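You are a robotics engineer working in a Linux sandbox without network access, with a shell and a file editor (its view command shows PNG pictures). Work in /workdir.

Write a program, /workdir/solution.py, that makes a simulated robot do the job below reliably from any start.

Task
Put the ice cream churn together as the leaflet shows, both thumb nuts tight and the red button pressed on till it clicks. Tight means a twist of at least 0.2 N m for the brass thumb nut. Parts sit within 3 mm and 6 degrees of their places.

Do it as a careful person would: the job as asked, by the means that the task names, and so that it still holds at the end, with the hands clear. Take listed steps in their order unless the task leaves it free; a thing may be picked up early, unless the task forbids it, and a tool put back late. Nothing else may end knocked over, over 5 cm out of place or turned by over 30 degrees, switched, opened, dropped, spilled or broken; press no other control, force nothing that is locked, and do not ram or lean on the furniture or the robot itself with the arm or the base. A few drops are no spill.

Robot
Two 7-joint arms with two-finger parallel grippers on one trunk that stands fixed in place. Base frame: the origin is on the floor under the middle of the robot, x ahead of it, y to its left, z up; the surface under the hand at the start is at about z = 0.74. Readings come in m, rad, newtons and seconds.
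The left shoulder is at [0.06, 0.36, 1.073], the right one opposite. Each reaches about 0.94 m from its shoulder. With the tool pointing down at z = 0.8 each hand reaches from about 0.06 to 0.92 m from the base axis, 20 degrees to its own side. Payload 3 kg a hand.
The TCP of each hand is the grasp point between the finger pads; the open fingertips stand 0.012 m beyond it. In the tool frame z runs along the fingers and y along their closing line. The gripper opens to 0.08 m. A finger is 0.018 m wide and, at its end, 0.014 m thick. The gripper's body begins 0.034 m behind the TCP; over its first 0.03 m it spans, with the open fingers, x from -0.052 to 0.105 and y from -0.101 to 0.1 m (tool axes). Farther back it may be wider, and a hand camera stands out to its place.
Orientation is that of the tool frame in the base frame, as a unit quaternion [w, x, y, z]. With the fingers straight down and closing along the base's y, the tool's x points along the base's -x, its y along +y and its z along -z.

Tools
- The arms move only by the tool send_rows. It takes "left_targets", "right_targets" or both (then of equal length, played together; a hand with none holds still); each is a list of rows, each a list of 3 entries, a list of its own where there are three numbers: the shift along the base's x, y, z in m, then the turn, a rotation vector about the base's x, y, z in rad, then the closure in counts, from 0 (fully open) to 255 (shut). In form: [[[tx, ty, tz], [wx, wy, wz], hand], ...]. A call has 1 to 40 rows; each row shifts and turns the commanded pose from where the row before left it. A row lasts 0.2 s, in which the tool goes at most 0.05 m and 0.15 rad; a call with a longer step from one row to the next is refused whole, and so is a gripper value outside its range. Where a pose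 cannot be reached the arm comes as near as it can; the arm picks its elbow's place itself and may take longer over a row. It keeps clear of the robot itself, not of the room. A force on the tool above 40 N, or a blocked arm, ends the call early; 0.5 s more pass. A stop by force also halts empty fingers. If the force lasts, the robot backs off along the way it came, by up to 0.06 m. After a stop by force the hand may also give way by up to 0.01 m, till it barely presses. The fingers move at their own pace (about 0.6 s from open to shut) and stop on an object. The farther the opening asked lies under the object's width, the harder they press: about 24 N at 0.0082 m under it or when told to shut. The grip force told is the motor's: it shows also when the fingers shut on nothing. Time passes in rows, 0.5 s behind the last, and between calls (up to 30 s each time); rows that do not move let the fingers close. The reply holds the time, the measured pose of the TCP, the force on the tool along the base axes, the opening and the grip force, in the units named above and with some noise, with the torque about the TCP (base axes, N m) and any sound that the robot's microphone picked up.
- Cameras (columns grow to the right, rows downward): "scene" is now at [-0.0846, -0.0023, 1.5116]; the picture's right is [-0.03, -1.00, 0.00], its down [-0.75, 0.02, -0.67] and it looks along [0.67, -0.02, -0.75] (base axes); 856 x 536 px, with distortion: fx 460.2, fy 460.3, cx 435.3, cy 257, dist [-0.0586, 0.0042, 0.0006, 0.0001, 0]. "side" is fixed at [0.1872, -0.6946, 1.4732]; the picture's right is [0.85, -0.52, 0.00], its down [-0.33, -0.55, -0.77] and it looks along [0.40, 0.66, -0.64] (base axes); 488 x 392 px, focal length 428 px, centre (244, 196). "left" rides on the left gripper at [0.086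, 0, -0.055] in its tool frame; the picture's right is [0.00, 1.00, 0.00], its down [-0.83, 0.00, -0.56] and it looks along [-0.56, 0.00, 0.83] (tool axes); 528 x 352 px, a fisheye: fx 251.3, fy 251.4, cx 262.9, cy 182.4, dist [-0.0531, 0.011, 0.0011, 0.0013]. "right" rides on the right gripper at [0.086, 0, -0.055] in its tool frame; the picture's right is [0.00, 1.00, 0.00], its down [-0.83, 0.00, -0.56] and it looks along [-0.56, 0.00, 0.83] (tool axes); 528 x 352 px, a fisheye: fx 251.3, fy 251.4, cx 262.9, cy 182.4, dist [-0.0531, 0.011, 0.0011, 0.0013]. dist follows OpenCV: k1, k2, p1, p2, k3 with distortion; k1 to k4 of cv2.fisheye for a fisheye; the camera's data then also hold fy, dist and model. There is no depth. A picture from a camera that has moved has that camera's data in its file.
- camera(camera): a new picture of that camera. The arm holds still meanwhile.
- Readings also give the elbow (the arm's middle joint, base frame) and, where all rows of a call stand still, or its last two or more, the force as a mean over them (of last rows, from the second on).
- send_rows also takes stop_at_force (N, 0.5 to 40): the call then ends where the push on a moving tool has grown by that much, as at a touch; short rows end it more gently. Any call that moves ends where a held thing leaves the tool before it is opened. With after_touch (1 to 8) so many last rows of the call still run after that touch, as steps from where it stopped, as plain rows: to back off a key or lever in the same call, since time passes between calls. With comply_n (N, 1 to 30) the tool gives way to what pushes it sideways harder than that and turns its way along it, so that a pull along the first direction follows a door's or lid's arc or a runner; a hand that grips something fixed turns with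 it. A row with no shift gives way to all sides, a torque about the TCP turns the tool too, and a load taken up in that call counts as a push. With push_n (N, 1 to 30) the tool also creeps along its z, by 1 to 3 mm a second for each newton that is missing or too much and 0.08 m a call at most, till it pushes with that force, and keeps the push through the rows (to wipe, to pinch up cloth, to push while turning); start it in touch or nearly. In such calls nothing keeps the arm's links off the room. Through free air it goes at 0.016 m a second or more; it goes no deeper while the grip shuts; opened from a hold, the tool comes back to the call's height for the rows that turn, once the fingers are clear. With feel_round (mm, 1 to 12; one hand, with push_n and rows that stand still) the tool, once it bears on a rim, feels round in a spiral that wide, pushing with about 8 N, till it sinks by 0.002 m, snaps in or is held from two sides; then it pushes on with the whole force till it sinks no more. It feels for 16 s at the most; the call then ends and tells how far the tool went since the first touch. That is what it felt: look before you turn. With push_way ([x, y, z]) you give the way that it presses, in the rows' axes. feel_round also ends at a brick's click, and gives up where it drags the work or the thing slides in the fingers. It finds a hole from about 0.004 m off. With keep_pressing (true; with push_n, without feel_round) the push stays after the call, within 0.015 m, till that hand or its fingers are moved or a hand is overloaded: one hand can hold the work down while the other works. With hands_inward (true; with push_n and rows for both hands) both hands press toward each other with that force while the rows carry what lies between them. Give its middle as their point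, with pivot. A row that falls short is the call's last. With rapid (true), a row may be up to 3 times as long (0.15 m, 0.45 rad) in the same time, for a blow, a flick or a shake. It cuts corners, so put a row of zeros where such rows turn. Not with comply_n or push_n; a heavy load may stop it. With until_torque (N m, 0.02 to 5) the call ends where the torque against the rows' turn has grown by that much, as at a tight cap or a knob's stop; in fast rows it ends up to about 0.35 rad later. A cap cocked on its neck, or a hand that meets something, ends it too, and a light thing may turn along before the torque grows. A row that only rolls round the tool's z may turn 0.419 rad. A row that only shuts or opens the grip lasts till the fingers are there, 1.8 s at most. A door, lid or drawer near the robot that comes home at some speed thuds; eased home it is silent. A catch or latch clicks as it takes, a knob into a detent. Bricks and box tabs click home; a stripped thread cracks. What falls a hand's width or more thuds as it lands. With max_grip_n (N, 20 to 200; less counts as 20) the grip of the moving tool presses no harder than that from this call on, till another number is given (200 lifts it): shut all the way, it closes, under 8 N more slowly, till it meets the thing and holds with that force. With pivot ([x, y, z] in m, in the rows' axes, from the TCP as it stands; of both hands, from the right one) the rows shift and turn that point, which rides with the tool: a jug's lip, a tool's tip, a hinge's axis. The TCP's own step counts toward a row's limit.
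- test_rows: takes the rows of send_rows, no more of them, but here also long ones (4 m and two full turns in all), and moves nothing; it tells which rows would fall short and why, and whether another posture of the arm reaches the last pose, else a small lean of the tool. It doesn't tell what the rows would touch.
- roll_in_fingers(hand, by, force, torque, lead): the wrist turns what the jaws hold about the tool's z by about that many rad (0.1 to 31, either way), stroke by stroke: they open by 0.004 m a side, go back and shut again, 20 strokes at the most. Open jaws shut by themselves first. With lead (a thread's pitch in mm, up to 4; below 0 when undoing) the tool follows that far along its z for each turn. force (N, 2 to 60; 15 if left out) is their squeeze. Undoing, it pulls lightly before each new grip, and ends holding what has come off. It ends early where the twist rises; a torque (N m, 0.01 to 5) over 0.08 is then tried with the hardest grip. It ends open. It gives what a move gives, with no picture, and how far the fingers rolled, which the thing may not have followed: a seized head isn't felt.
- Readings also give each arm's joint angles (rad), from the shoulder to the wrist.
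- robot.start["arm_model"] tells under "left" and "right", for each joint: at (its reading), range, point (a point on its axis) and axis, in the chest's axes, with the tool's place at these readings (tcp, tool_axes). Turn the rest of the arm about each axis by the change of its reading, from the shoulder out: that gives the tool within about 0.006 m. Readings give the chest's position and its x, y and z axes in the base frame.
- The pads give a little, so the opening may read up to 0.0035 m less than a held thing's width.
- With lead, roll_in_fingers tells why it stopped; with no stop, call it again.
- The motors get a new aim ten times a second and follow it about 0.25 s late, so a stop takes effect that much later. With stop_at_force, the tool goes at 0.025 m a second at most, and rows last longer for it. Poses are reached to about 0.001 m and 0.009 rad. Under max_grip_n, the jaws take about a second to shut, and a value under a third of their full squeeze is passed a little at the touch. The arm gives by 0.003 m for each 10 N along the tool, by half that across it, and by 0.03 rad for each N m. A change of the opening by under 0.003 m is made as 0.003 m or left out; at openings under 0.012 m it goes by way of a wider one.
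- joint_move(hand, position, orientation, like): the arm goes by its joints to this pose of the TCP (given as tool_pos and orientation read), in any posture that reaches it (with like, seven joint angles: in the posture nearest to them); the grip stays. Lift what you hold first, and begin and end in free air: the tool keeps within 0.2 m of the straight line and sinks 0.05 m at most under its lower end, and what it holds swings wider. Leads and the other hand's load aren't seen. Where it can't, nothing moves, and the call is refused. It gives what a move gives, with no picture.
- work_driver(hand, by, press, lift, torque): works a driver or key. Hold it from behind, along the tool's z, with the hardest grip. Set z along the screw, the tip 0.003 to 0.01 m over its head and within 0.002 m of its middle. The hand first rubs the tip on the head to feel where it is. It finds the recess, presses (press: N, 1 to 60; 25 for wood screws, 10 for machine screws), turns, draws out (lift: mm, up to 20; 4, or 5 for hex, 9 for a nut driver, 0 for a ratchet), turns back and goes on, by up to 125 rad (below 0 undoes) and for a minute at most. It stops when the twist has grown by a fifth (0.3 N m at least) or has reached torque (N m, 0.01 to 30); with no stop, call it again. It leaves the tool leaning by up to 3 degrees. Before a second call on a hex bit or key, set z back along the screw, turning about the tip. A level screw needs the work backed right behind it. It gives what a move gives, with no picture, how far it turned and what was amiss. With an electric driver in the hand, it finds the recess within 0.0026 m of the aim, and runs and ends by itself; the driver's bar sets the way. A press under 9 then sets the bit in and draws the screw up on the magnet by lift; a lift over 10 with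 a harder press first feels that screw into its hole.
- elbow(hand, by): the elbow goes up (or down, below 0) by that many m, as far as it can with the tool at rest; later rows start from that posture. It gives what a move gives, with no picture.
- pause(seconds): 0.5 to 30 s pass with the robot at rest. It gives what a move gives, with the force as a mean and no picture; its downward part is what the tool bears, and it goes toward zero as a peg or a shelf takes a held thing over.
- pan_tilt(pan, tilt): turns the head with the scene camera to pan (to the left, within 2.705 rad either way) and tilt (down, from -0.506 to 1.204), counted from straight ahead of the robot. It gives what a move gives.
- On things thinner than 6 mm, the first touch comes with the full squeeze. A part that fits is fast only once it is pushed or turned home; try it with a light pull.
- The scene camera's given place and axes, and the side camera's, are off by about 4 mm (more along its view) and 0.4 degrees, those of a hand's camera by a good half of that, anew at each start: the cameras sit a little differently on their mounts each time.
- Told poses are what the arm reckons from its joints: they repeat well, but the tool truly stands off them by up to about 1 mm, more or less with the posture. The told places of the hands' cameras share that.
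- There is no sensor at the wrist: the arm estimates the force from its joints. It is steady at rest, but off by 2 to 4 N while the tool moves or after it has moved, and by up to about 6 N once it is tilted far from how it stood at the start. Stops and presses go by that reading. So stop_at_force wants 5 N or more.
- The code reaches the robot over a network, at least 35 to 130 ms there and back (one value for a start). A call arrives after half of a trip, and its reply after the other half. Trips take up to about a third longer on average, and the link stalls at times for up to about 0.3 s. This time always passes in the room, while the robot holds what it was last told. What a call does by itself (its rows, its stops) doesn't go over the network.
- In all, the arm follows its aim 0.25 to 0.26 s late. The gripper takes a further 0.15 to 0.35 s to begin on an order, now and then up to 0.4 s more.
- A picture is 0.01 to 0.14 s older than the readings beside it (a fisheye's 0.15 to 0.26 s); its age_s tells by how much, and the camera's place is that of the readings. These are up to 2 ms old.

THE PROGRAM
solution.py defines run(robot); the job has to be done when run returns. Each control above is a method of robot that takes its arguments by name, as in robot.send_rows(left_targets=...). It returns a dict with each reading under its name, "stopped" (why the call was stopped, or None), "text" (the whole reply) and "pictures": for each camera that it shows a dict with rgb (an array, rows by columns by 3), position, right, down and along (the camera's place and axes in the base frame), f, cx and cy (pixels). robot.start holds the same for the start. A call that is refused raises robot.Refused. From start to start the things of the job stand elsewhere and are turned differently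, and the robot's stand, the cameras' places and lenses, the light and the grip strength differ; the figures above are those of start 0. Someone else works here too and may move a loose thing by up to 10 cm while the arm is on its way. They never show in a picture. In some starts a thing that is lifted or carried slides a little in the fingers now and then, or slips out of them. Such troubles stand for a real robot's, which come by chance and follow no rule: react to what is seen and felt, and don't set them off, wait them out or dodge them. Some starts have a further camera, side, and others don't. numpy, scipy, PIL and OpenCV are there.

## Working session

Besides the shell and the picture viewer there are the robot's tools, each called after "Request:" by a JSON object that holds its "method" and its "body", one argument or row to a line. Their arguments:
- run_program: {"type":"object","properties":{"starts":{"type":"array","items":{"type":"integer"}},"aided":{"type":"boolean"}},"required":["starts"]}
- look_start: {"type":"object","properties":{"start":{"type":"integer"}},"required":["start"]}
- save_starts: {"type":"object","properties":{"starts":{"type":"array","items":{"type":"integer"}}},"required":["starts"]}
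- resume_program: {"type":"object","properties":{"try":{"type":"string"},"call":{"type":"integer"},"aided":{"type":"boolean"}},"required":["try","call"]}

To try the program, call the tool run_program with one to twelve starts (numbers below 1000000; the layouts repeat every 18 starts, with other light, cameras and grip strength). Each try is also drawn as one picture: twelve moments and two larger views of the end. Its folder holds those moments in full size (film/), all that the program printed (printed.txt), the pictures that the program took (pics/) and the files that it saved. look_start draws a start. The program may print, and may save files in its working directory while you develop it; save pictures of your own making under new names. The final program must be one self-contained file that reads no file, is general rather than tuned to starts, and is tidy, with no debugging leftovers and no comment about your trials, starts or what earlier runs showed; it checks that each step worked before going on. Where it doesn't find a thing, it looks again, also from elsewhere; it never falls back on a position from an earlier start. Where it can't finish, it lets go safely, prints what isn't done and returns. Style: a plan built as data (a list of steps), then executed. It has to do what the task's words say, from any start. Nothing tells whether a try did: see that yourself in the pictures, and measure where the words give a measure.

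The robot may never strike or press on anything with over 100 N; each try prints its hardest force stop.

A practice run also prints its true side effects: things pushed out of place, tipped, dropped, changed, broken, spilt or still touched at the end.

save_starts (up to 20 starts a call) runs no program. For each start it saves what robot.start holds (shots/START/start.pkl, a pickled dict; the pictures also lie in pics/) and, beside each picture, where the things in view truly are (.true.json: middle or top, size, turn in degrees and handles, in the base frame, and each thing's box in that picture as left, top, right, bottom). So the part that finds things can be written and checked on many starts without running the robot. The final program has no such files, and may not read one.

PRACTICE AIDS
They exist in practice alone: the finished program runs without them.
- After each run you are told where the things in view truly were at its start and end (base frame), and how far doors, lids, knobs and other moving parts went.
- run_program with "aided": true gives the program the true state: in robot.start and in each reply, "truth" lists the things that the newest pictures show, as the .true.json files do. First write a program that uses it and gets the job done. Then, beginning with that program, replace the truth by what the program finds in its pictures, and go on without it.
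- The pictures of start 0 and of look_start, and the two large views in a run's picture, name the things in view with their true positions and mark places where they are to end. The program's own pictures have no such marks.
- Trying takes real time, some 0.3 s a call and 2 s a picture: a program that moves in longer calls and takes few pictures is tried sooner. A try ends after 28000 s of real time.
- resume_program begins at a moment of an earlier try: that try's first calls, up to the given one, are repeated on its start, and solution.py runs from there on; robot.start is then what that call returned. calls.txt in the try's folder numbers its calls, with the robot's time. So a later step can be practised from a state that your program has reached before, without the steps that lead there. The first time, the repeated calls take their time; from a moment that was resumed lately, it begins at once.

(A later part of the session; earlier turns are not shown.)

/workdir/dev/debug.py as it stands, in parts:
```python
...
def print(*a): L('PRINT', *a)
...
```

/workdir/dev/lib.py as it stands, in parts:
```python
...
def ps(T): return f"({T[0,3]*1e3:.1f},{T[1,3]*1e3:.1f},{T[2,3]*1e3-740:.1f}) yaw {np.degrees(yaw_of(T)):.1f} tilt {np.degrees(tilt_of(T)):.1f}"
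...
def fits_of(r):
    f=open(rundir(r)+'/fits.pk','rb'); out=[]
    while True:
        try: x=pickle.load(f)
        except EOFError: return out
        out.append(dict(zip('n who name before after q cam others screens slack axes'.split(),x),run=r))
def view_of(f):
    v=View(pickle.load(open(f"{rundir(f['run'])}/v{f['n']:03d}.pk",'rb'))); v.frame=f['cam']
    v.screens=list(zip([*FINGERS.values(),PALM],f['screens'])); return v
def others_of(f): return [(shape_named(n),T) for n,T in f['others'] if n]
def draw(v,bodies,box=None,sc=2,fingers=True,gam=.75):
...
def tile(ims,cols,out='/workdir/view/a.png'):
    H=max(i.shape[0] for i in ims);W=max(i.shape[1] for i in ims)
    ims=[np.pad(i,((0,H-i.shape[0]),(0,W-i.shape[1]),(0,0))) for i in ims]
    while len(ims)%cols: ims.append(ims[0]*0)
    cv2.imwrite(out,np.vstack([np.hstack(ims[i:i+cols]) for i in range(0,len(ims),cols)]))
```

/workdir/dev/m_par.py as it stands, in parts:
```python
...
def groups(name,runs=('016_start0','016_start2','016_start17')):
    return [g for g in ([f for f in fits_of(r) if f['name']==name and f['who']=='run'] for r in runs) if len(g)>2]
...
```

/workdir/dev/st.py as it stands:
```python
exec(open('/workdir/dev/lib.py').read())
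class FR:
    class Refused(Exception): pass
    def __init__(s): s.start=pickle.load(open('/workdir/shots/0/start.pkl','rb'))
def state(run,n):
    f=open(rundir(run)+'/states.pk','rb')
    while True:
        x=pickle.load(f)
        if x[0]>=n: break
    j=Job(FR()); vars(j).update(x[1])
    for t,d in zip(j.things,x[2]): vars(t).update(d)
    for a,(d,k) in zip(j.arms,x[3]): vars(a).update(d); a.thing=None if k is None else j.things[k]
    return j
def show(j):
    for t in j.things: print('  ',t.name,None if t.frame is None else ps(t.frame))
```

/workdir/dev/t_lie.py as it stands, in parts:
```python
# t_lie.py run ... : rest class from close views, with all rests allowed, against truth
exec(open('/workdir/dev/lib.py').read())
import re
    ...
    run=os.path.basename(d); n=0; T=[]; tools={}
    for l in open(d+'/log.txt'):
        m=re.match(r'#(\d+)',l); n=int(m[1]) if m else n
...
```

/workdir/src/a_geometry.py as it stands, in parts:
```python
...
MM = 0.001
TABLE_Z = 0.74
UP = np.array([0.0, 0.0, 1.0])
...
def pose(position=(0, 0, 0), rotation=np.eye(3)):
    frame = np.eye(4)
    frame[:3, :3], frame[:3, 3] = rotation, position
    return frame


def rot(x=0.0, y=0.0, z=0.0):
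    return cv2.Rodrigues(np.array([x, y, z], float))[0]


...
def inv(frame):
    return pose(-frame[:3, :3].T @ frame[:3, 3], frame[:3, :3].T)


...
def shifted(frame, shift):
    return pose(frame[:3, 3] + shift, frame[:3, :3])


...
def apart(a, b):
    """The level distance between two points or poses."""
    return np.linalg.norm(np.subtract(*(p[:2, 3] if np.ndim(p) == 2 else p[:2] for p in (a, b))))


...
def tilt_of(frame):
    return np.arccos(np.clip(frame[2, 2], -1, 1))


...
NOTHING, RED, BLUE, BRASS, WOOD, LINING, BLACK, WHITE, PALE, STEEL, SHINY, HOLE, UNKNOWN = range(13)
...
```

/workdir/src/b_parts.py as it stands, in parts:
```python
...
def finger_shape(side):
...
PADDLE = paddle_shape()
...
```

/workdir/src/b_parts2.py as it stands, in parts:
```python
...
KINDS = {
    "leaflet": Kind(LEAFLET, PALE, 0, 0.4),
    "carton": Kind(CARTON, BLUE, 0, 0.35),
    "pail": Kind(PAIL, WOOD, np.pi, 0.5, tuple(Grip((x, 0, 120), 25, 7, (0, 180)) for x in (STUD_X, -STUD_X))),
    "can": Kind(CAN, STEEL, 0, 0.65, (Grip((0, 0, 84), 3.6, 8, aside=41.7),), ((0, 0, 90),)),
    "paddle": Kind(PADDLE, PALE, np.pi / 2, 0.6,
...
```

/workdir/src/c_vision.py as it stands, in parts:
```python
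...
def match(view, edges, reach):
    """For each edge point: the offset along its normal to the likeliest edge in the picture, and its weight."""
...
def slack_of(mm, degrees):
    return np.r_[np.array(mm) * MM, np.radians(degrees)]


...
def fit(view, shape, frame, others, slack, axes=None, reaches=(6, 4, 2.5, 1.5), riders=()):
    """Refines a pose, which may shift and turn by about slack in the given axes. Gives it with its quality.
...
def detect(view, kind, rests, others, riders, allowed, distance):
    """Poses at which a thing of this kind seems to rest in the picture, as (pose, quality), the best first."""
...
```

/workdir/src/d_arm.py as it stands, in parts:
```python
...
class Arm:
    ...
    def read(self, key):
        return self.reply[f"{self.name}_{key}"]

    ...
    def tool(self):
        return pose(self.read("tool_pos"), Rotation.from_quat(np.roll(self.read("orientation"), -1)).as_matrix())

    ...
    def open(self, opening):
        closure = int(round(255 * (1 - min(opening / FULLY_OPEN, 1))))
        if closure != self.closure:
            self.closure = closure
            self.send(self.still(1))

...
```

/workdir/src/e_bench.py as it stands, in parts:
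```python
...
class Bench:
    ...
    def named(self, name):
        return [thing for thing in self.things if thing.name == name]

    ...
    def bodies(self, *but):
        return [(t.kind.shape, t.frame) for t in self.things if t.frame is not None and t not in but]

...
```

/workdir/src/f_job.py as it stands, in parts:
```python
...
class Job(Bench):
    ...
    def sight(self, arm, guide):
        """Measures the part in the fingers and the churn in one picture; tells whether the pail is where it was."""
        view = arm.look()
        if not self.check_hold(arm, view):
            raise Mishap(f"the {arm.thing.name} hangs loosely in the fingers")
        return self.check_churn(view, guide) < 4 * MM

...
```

View /workdir/view/a.png

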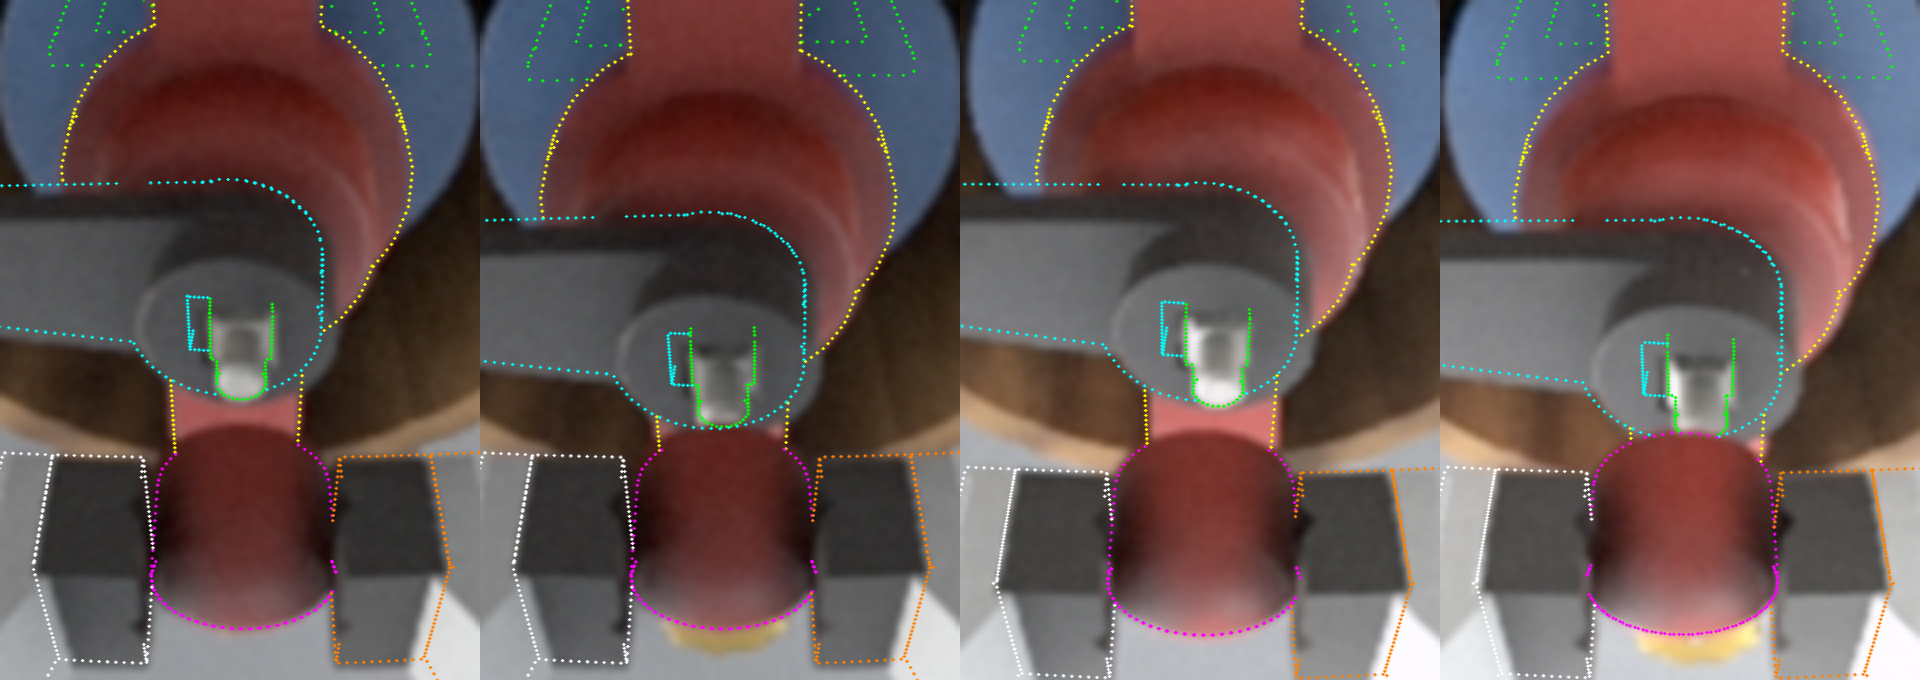

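```bash
cd /workdir && cat > dev/t_hold2.py <<'E'
# first check_hold after each take of a nut/button/crank/lid against the truth, with variants
exec(open('/workdir/dev/lib.py').read())
import re
cv2.setNumThreads(1)
part=sys.argv[1]; cases=[]
for d in sorted(glob.glob('/workdir/runs/02[0579]_*')):
    r=os.path.basename(d); T={}; n=0; last=[]
    for l in open(d+'/log.txt'):
        m=re.match(r'#(\d+)',l); n=int(m[1]) if m else n
        m=re.search(r'TRUE %s \((-?\d+),(-?\d+)\) z (-?\d+)\.\.(\d+) yaw \S+ tilt (\S+)'%part,l)
        if m: last=last+[[float(x) for x in m.groups()]]
        T[n]=last
    F=[f for f in fits_of(r) if f['name']==part]
    for a,b in zip(F,F[1:]):
        if a['who']=='take' and b['who']=='check_hold' and tilt_of(a['after'])<.1 and tilt_of(b['before'])<.1:
            t=[t for t in T[b['n']] if apart(np.array(t)*MM,b['before'])<.02 and abs(t[2]*MM+TABLE_Z-b['before'][2,3])<.02]
            if t: t=t[-1]; cases.append((a,b,np.array([t[0],t[1],(t[2]+t[3])/2-7.8+740])*MM))
def grey(side):
    s=finger_shape(side); s.solids[0][0].colours[:]=UNKNOWN; return s
GREY=[grey(1),grey(-1)]
def go(a,b,pads,sl,gain,drop):
    shape=KINDS[part].shape; V=[]
    for f in (a,b):
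        v=view_of(f); V.append(v)
        if pads: v.screens=[(g,T) for g,(s,T) in zip(GREY,v.screens)]+v.screens[2:]
    F,q0=fit(V[0],shape,a['before'],others_of(a),a['slack'])
    F=F if q0>.55 else a['before']; tool=b['screens'][2]; held=tool@inv(a['screens'][2])@F
    fits=[(held,.55),fit(V[1],shape,held,others_of(b),slack_of((1,.3,.1),(.2,.2,2)),tool)]
    for dr in (drop,14):
        F,q=fit(V[1],shape,shifted(held,-dr*MM*UP),others_of(b),slack_of(sl,(0,0,5)),tool,(16,9,5,2.5,1.5))
        fits.append((F,q-gain-.1*max((F-held)[2,3],0)/MM))
    F,q=max(fits,key=lambda x:x[1]); return F,q,q0,held
for var in ((0,(3,.5,3),.05,3),(1,(3,.5,3),.05,3),(1,(.5,.3,4),.1,3),(0,(.5,.3,4),.1,3)):
    E=[];Q=[];S=[]
    for a,b,t in cases:
        F,q,q0,held=go(a,b,*var); R=b['screens'][2][:3,:3]; e=(F[:3,3]-t)@R/MM; s=(t-held[:3,3])@R/MM; E.append(e); Q.append((q0,q))
        if np.linalg.norm(s)>2.6 or np.linalg.norm(e)>2.6: S.append('%s slid %s err %s q%.2f'%(b['run'][1:].replace('_start','/'),s.round(1),e.round(1),q))
    print(var,len(E),'mean',np.mean(E,0),'sd',np.std(E,0),'q',np.percentile(Q,(5,50),axis=0).T.ravel()); print('    '+'\n    '.join(S))
E
(timeout 550 python3 dev/t_hold2.py button > /tmp/o0 2>&1 & timeout 550 python3 dev/t_hold2.py nut > /tmp/o1 2>&1; wait); cat /tmp/o0 /tmp/o1
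```

```text
(0, (3, 0.5, 3), 0.05, 3) 50 mean [ 0.28 -0.12  0.15] sd [1.68 0.75 0.75] q [0.41 0.56 0.55 0.56]
    20/12 slid [-7.6 -0.2  4.4] err [ 8.3  0.6 -4.4] q0.68
    20/12 slid [-3.2 -0.1 -1. ] err [3.2 0.1 1. ] q0.55
    25/19 slid [-2.8 -0.7  0.4] err [ 2.8  0.5 -0.3] q0.62
    29/114 slid [-0.4 -0.9 -0.1] err [-2.3  1.2  1.2] q0.62
    29/114 slid [ 3.   0.9 -0.5] err [-3.  -0.9  0.5] q0.55
(1, (3, 0.5, 3), 0.05, 3) 50 mean [ 0.12 -0.15  0.13] sd [2.35 0.83 1.75] q [0.59 0.79 0.55 0.8 ]
    20/0 slid [ 2.2  0.6 -2.2] err [-6.5 -1.1  6.1] q0.67
    20/0 slid [ 2.7 -0.  -0.9] err [-0.1 -0.  -0.5] q0.81
    20/11 slid [0. 1. 0.] err [ 2.6 -1.  -1.9] q0.74
    20/12 slid [-7.5 -0.2  4.4] err [ 7.8  0.8 -4. ] q0.90
    20/12 slid [-3.2 -0.1 -1. ] err [3.2 0.1 1. ] q0.55
    20/17 slid [-0.1  0.4  0.1] err [-7.3 -0.4  6.9] q0.66
    25/19 slid [-2.8 -0.7  0.4] err [ 2.8  0.5 -0.3] q0.94
    25/22 slid [ 2.1  0.1 -0.2] err [-3.  -0.1  0.2] q0.81
    25/30 slid [ 1.9  1.4 -0.5] err [ 2.3 -1.5 -2.1] q0.65
    25/34 slid [-1.4  0.   0.3] err [ 2.6 -0.  -1.5] q0.85
    27/25 slid [-0.8  0.6 -0.1] err [ 2.4 -0.3 -1.1] q0.81
    27/26 slid [ 1.5  0.8 -0.6] err [ 2.5 -0.8 -2.3] q0.63
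    27/33 slid [-0.9  1.1 -0.9] err [-1.9 -1.2  5.1] q0.62
    29/114 slid [ 3.   0.9 -0.5] err [-4.  -0.9  0.4] q0.76
(1, (0.5, 0.3, 4), 0.1, 3) 50 mean [-0.05 -0.15  0.11] sd [1.84 0.81 0.79] q [0.59 0.79 0.55 0.79]
    20/0 slid [ 2.2  0.6 -2.2] err [-2.3 -0.6  2.2] q0.58
    20/0 slid [ 2.7 -0.  -0.9] err [-2.2  0.   0.9] q0.75
    20/12 slid [-7.5 -0.2  4.4] err [ 8.3  0.6 -4.4] q0.82
    20/12 slid [-3.2 -0.1 -1. ] err [3.2 0.1 1. ] q0.55
    25/19 slid [-2.8 -0.7  0.4] err [ 2.8  0.5 -0.3] q0.94
    25/22 slid [ 2.1  0.1 -0.2] err [-3.  -0.1  0.2] q0.81
    29/114 slid [ 3.   0.9 -0.5] err [-4.  -0.9  0.4] q0.76
(0, (0.5, 0.3, 4), 0.1, 3) 50 mean [ 0.35 -0.12  0.13] sd [1.65 0.74 0.73] q [0.41 0.56 0.55 0.55]
    20/12 slid [-7.6 -0.2  4.4] err [ 8.3  0.6 -4.4] q0.68
    20/12 slid [-3.2 -0.1 -1. ] err [3.2 0.1 1. ] q0.55
    25/19 slid [-2.8 -0.7  0.4] err [ 2.8  0.5 -0.3] q0.62
    29/114 slid [ 3.   0.9 -0.5] err [-3.  -0.9  0.5] q0.55
(0, (3, 0.5, 3), 0.05, 3) 105 mean [-0.48 -0.11  0.14] sd [1.23 0.78 0.51] q [0.49 0.77 0.55 0.75]
    20/0 slid [0.3 0.4 2.9] err [ 0.8 -0.1 -0.5] q0.75
    20/12 slid [ 2.2  2.3 -0.2] err [-2.2 -2.4  0.2] q0.75
    20/8 slid [ 3.3 -0.2  0.2] err [-3.4  0.2 -0.2] q0.77
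    20/9 slid [ 1.1 -0.7  2.5] err [-2.4  0.7  1.2] q0.68
    25/18 slid [-2.4  0.4  1. ] err [ 2.4 -0.4 -1. ] q0.90
    25/25 slid [ 2.8 -0.6 -0.1] err [-2.8  0.6  0.1] q0.55
    27/24 slid [ 2.6 -0.5  0.2] err [-2.7  0.4 -0.2] q0.67
    27/43 slid [ 2.3  1.  -0.1] err [-2.5 -1.1  0. ] q0.66
    29/106 slid [ 2.6 -0.4 -0.6] err [-2.8  0.4  0.6] q0.71
    29/107 slid [-0.2  1.1 -0.2] err [ 2.2 -1.8 -2. ] q0.64
    29/111 slid [ 3.6  0.6 -1.6] err [ 1.2 -0.8 -1.4] q0.62
(1, (3, 0.5, 3), 0.05, 3) 105 mean [-0.38 -0.11  0.07] sd [1.31 0.79 0.51] q [0.5  0.88 0.55 0.82]
    20/0 slid [0.2 0.1 2.9] err [ 1.  -0.1 -0.8] q0.90
    20/12 slid [ 2.2  2.3 -0.2] err [-2.1 -2.3  0.2] q0.82
    20/8 slid [ 3.3 -0.2  0.2] err [-3.4  0.2 -0.2] q0.83
    20/9 slid [ 1.1 -0.8  2.5] err [-1.8  0.8  0.8] q0.78
    25/25 slid [ 2.7 -0.6 -0.1] err [-2.7  0.6  0.1] q0.55
    27/24 slid [ 2.6 -0.5  0.2] err [-2.7  0.4 -0.2] q0.68
    27/29 slid [-0.1 -0.3 -0.3] err [ 2.6 -0.7 -2.1] q0.71
    27/43 slid [ 2.3  1.  -0.1] err [-2.4 -1.1  0. ] q0.73
    29/106 slid [ 2.5 -0.4 -0.6] err [-2.7  0.3  0.5] q0.78
    29/107 slid [-0.2  1.1 -0.2] err [ 2.5 -1.9 -2.2] q0.74
    29/111 slid [ 2.7  0.9 -1.3] err [ 2.1 -0.6 -2. ] q0.73
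(1, (0.5, 0.3, 4), 0.1, 3) 105 mean [-0.45 -0.11  0.11] sd [1.21 0.79 0.39] q [0.5  0.88 0.55 0.82]
    20/0 slid [0.2 0.1 2.9] err [ 0.7 -0.  -0.5] q0.86
    20/12 slid [ 2.2  2.3 -0.2] err [-2.1 -2.3  0.2] q0.82
    20/8 slid [ 3.3 -0.2  0.2] err [-3.4  0.2 -0.2] q0.83
    20/9 slid [ 1.1 -0.8  2.5] err [-1.3  0.8  0.3] q0.73
    25/25 slid [ 2.7 -0.6 -0.1] err [-2.7  0.6  0.1] q0.55
    27/24 slid [ 2.6 -0.5  0.2] err [-2.7  0.4 -0.2] q0.68
    27/43 slid [ 2.3  1.  -0.1] err [-2.4 -1.1  0. ] q0.73
    29/106 slid [ 2.5 -0.4 -0.6] err [-2.7  0.3  0.5] q0.78
    29/111 slid [ 2.7  0.9 -1.3] err [-0.9 -0.5 -0. ] q0.59
    29/115 slid [ 0.3  0.6 -0.1] err [ 1.1 -1.9 -1.7] q0.60
(0, (0.5, 0.3, 4), 0.1, 3) 105 mean [-0.52 -0.1   0.13] sd [1.24 0.78 0.42] q [0.49 0.77 0.55 0.74]
    20/0 slid [0.3 0.4 2.9] err [ 0.6 -0.1 -0.4] q0.71
    20/12 slid [ 2.2  2.3 -0.2] err [-2.2 -2.4  0.2] q0.75
    20/8 slid [ 3.3 -0.2  0.2] err [-3.4  0.2 -0.2] q0.77
    20/9 slid [ 1.1 -0.7  2.5] err [-1.5  0.8  0.5] q0.58
    25/18 slid [-2.4  0.4  1. ] err [ 2.4 -0.4 -1. ] q0.90
    25/25 slid [ 2.8 -0.6 -0.1] err [-2.8  0.6  0.1] q0.55
    27/24 slid [ 2.6 -0.5  0.2] err [-2.7  0.4 -0.2] q0.67
    27/43 slid [ 2.3  1.  -0.1] err [-2.5 -1.1  0. ] q0.66
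    29/106 slid [ 2.6 -0.4 -0.6] err [-2.8  0.4  0.6] q0.71
    29/111 slid [ 3.6  0.6 -1.6] err [-3.6 -0.5  1.6] q0.56
```

```bash
cd /workdir && cat > /tmp/t5.py <<'E'
exec(open('/workdir/dev/st.py').read())
import time
R='029_start116'
F=fits_of(R)
f=[f for f in F if f['n']==42][0]; v=view_of(f); tool=f['screens'][2]
for drop in (14,20,24,28):
    G,q=fit(v,PADDLE,shifted(f['before'],-drop*MM*UP),others_of(f),slack_of((3,.5,3),(3,8,5)),tool,(16,9,5,2.5,1.5)); print(drop,ps(G),q)
f=[f for f in F if f['n']==46][0]; v=view_of(f); j=state(R,46); th=j.named('paddle')[0]; ims=[]
for tilt,spin,h in ((75,0,85),(75,45,85),(60,0,70),(40,0,60),(90,45,125)):
    th.frame=None; t=time.process_time()
    rest=pose((0,0,TABLE_Z+h*MM),rot(x=np.radians(tilt))@rot(z=np.radians(spin)))
    r=detect(v,th.kind,[(rest,2*np.pi)],j.bodies(),[],lambda p,m:apart(p,j.pail.frame)<.07+m,.35)
    print(tilt,spin,h,'%.1fs'%(time.process_time()-t),[(ps(a),round(b,2)) for a,b in r[:2]])
    if r: ims.append(draw(v,[(PADDLE,r[0][0])]+j.bodies(),(230,70,460,260),2))
tile(ims,3)
E
python3 /tmp/t5.py
```

```text
14 (712.8,98.4,151.3) yaw -0.5 tilt 1.9 0.4117647058823529
20 (712.0,103.2,133.9) yaw -1.4 tilt 0.8 0.92
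24 (712.0,103.2,133.8) yaw -1.4 tilt 0.8 0.9343434343434344
28 (712.0,103.2,133.7) yaw -1.4 tilt 0.8 0.934010152284264
75 0 85 4.5s [('(667.5,86.6,112.6) yaw 127.8 tilt 78.2', 0.77), ('(668.4,86.2,103.7) yaw 126.6 tilt 78.9', 0.61)]
75 45 85 4.1s [('(675.8,81.1,97.2) yaw 142.2 tilt 78.8', 0.79), ('(676.4,80.1,96.0) yaw 142.2 tilt 79.0', 0.76)]
60 0 70 3.6s [('(673.0,81.0,92.4) yaw 133.4 tilt 65.0', 0.56), ('(676.0,61.9,73.7) yaw 142.0 tilt 61.4', 0.54)]
40 0 60 2.7s [('(745.0,97.4,79.4) yaw -142.3 tilt 36.3', 0.62), ('(745.0,97.4,79.4) yaw -142.3 tilt 36.3', 0.62)]
90 45 125 5.0s [('(676.2,80.4,97.1) yaw 139.1 tilt 79.4', 0.72), ('(664.3,90.8,115.6) yaw 121.9 tilt 89.5', 0.66)]
```

View /workdir/view/a.png

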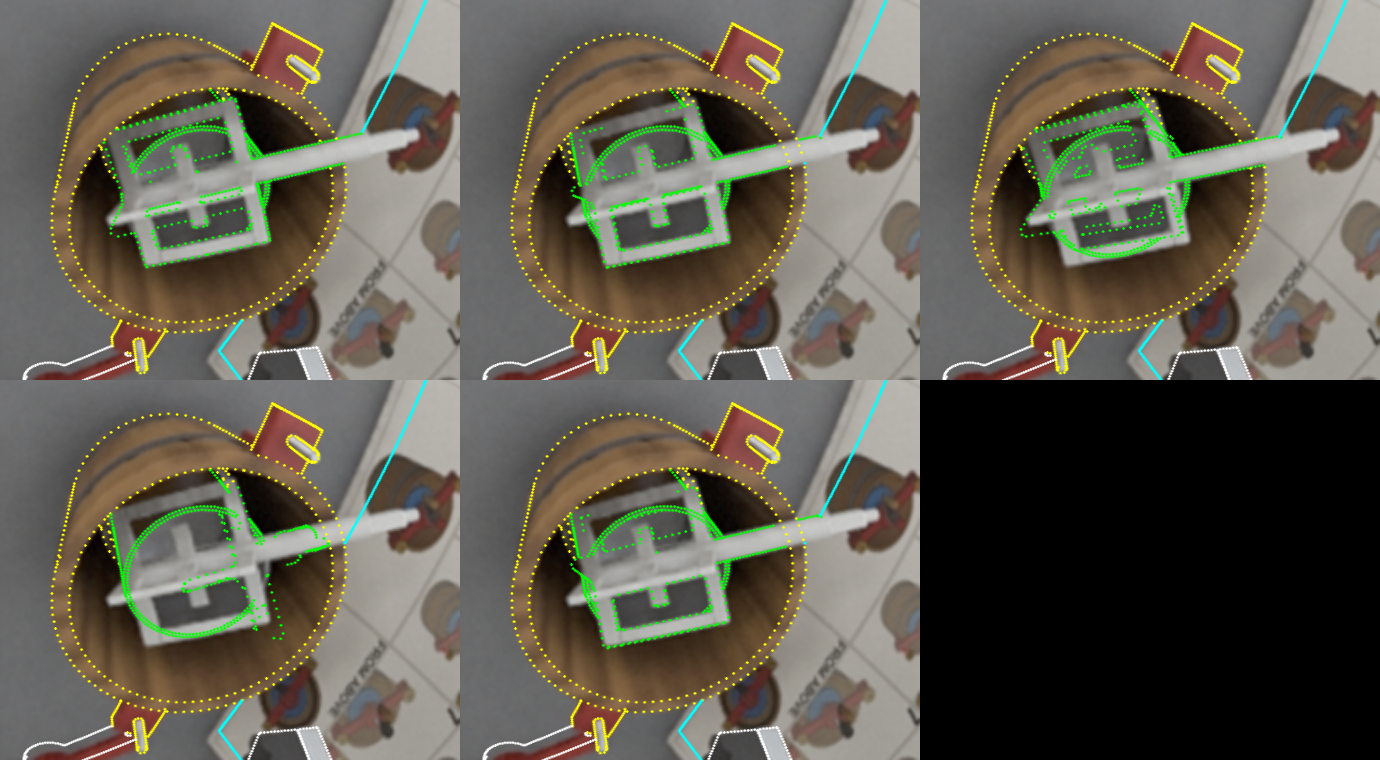

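```bash
cd /workdir && wc -l src/*.py && ls dev && ls
```

```text
  198 src/a_geometry.py
   80 src/b_parts.py
   78 src/b_parts2.py
  255 src/c_vision.py
  265 src/d_arm.py
  448 src/e_bench.py
  352 src/f_job.py
 1676 total
P20.pkl
aim.py
base.py
build.sh
crop.py
debug.py
ed.py
fake.py
fl.py
hue.py
jq.py
lg.py
lib.py
m_all.py
m_pail.py
m_par.py
mont.py
ov.py
pv.py
sl.py
sm.py
st.py
t_det.py
t_hold.py
t_hold2.py
t_lie.py
t_plan.py
t_scene.py
tile.py
tr.py
tw.py
vis0.py
x_elbow.py
x_fall.py
x_nut.py
x_rep.py
x_views.py
zo.py
dev
pics
runs
shots
solution.py
src
start0
view
```

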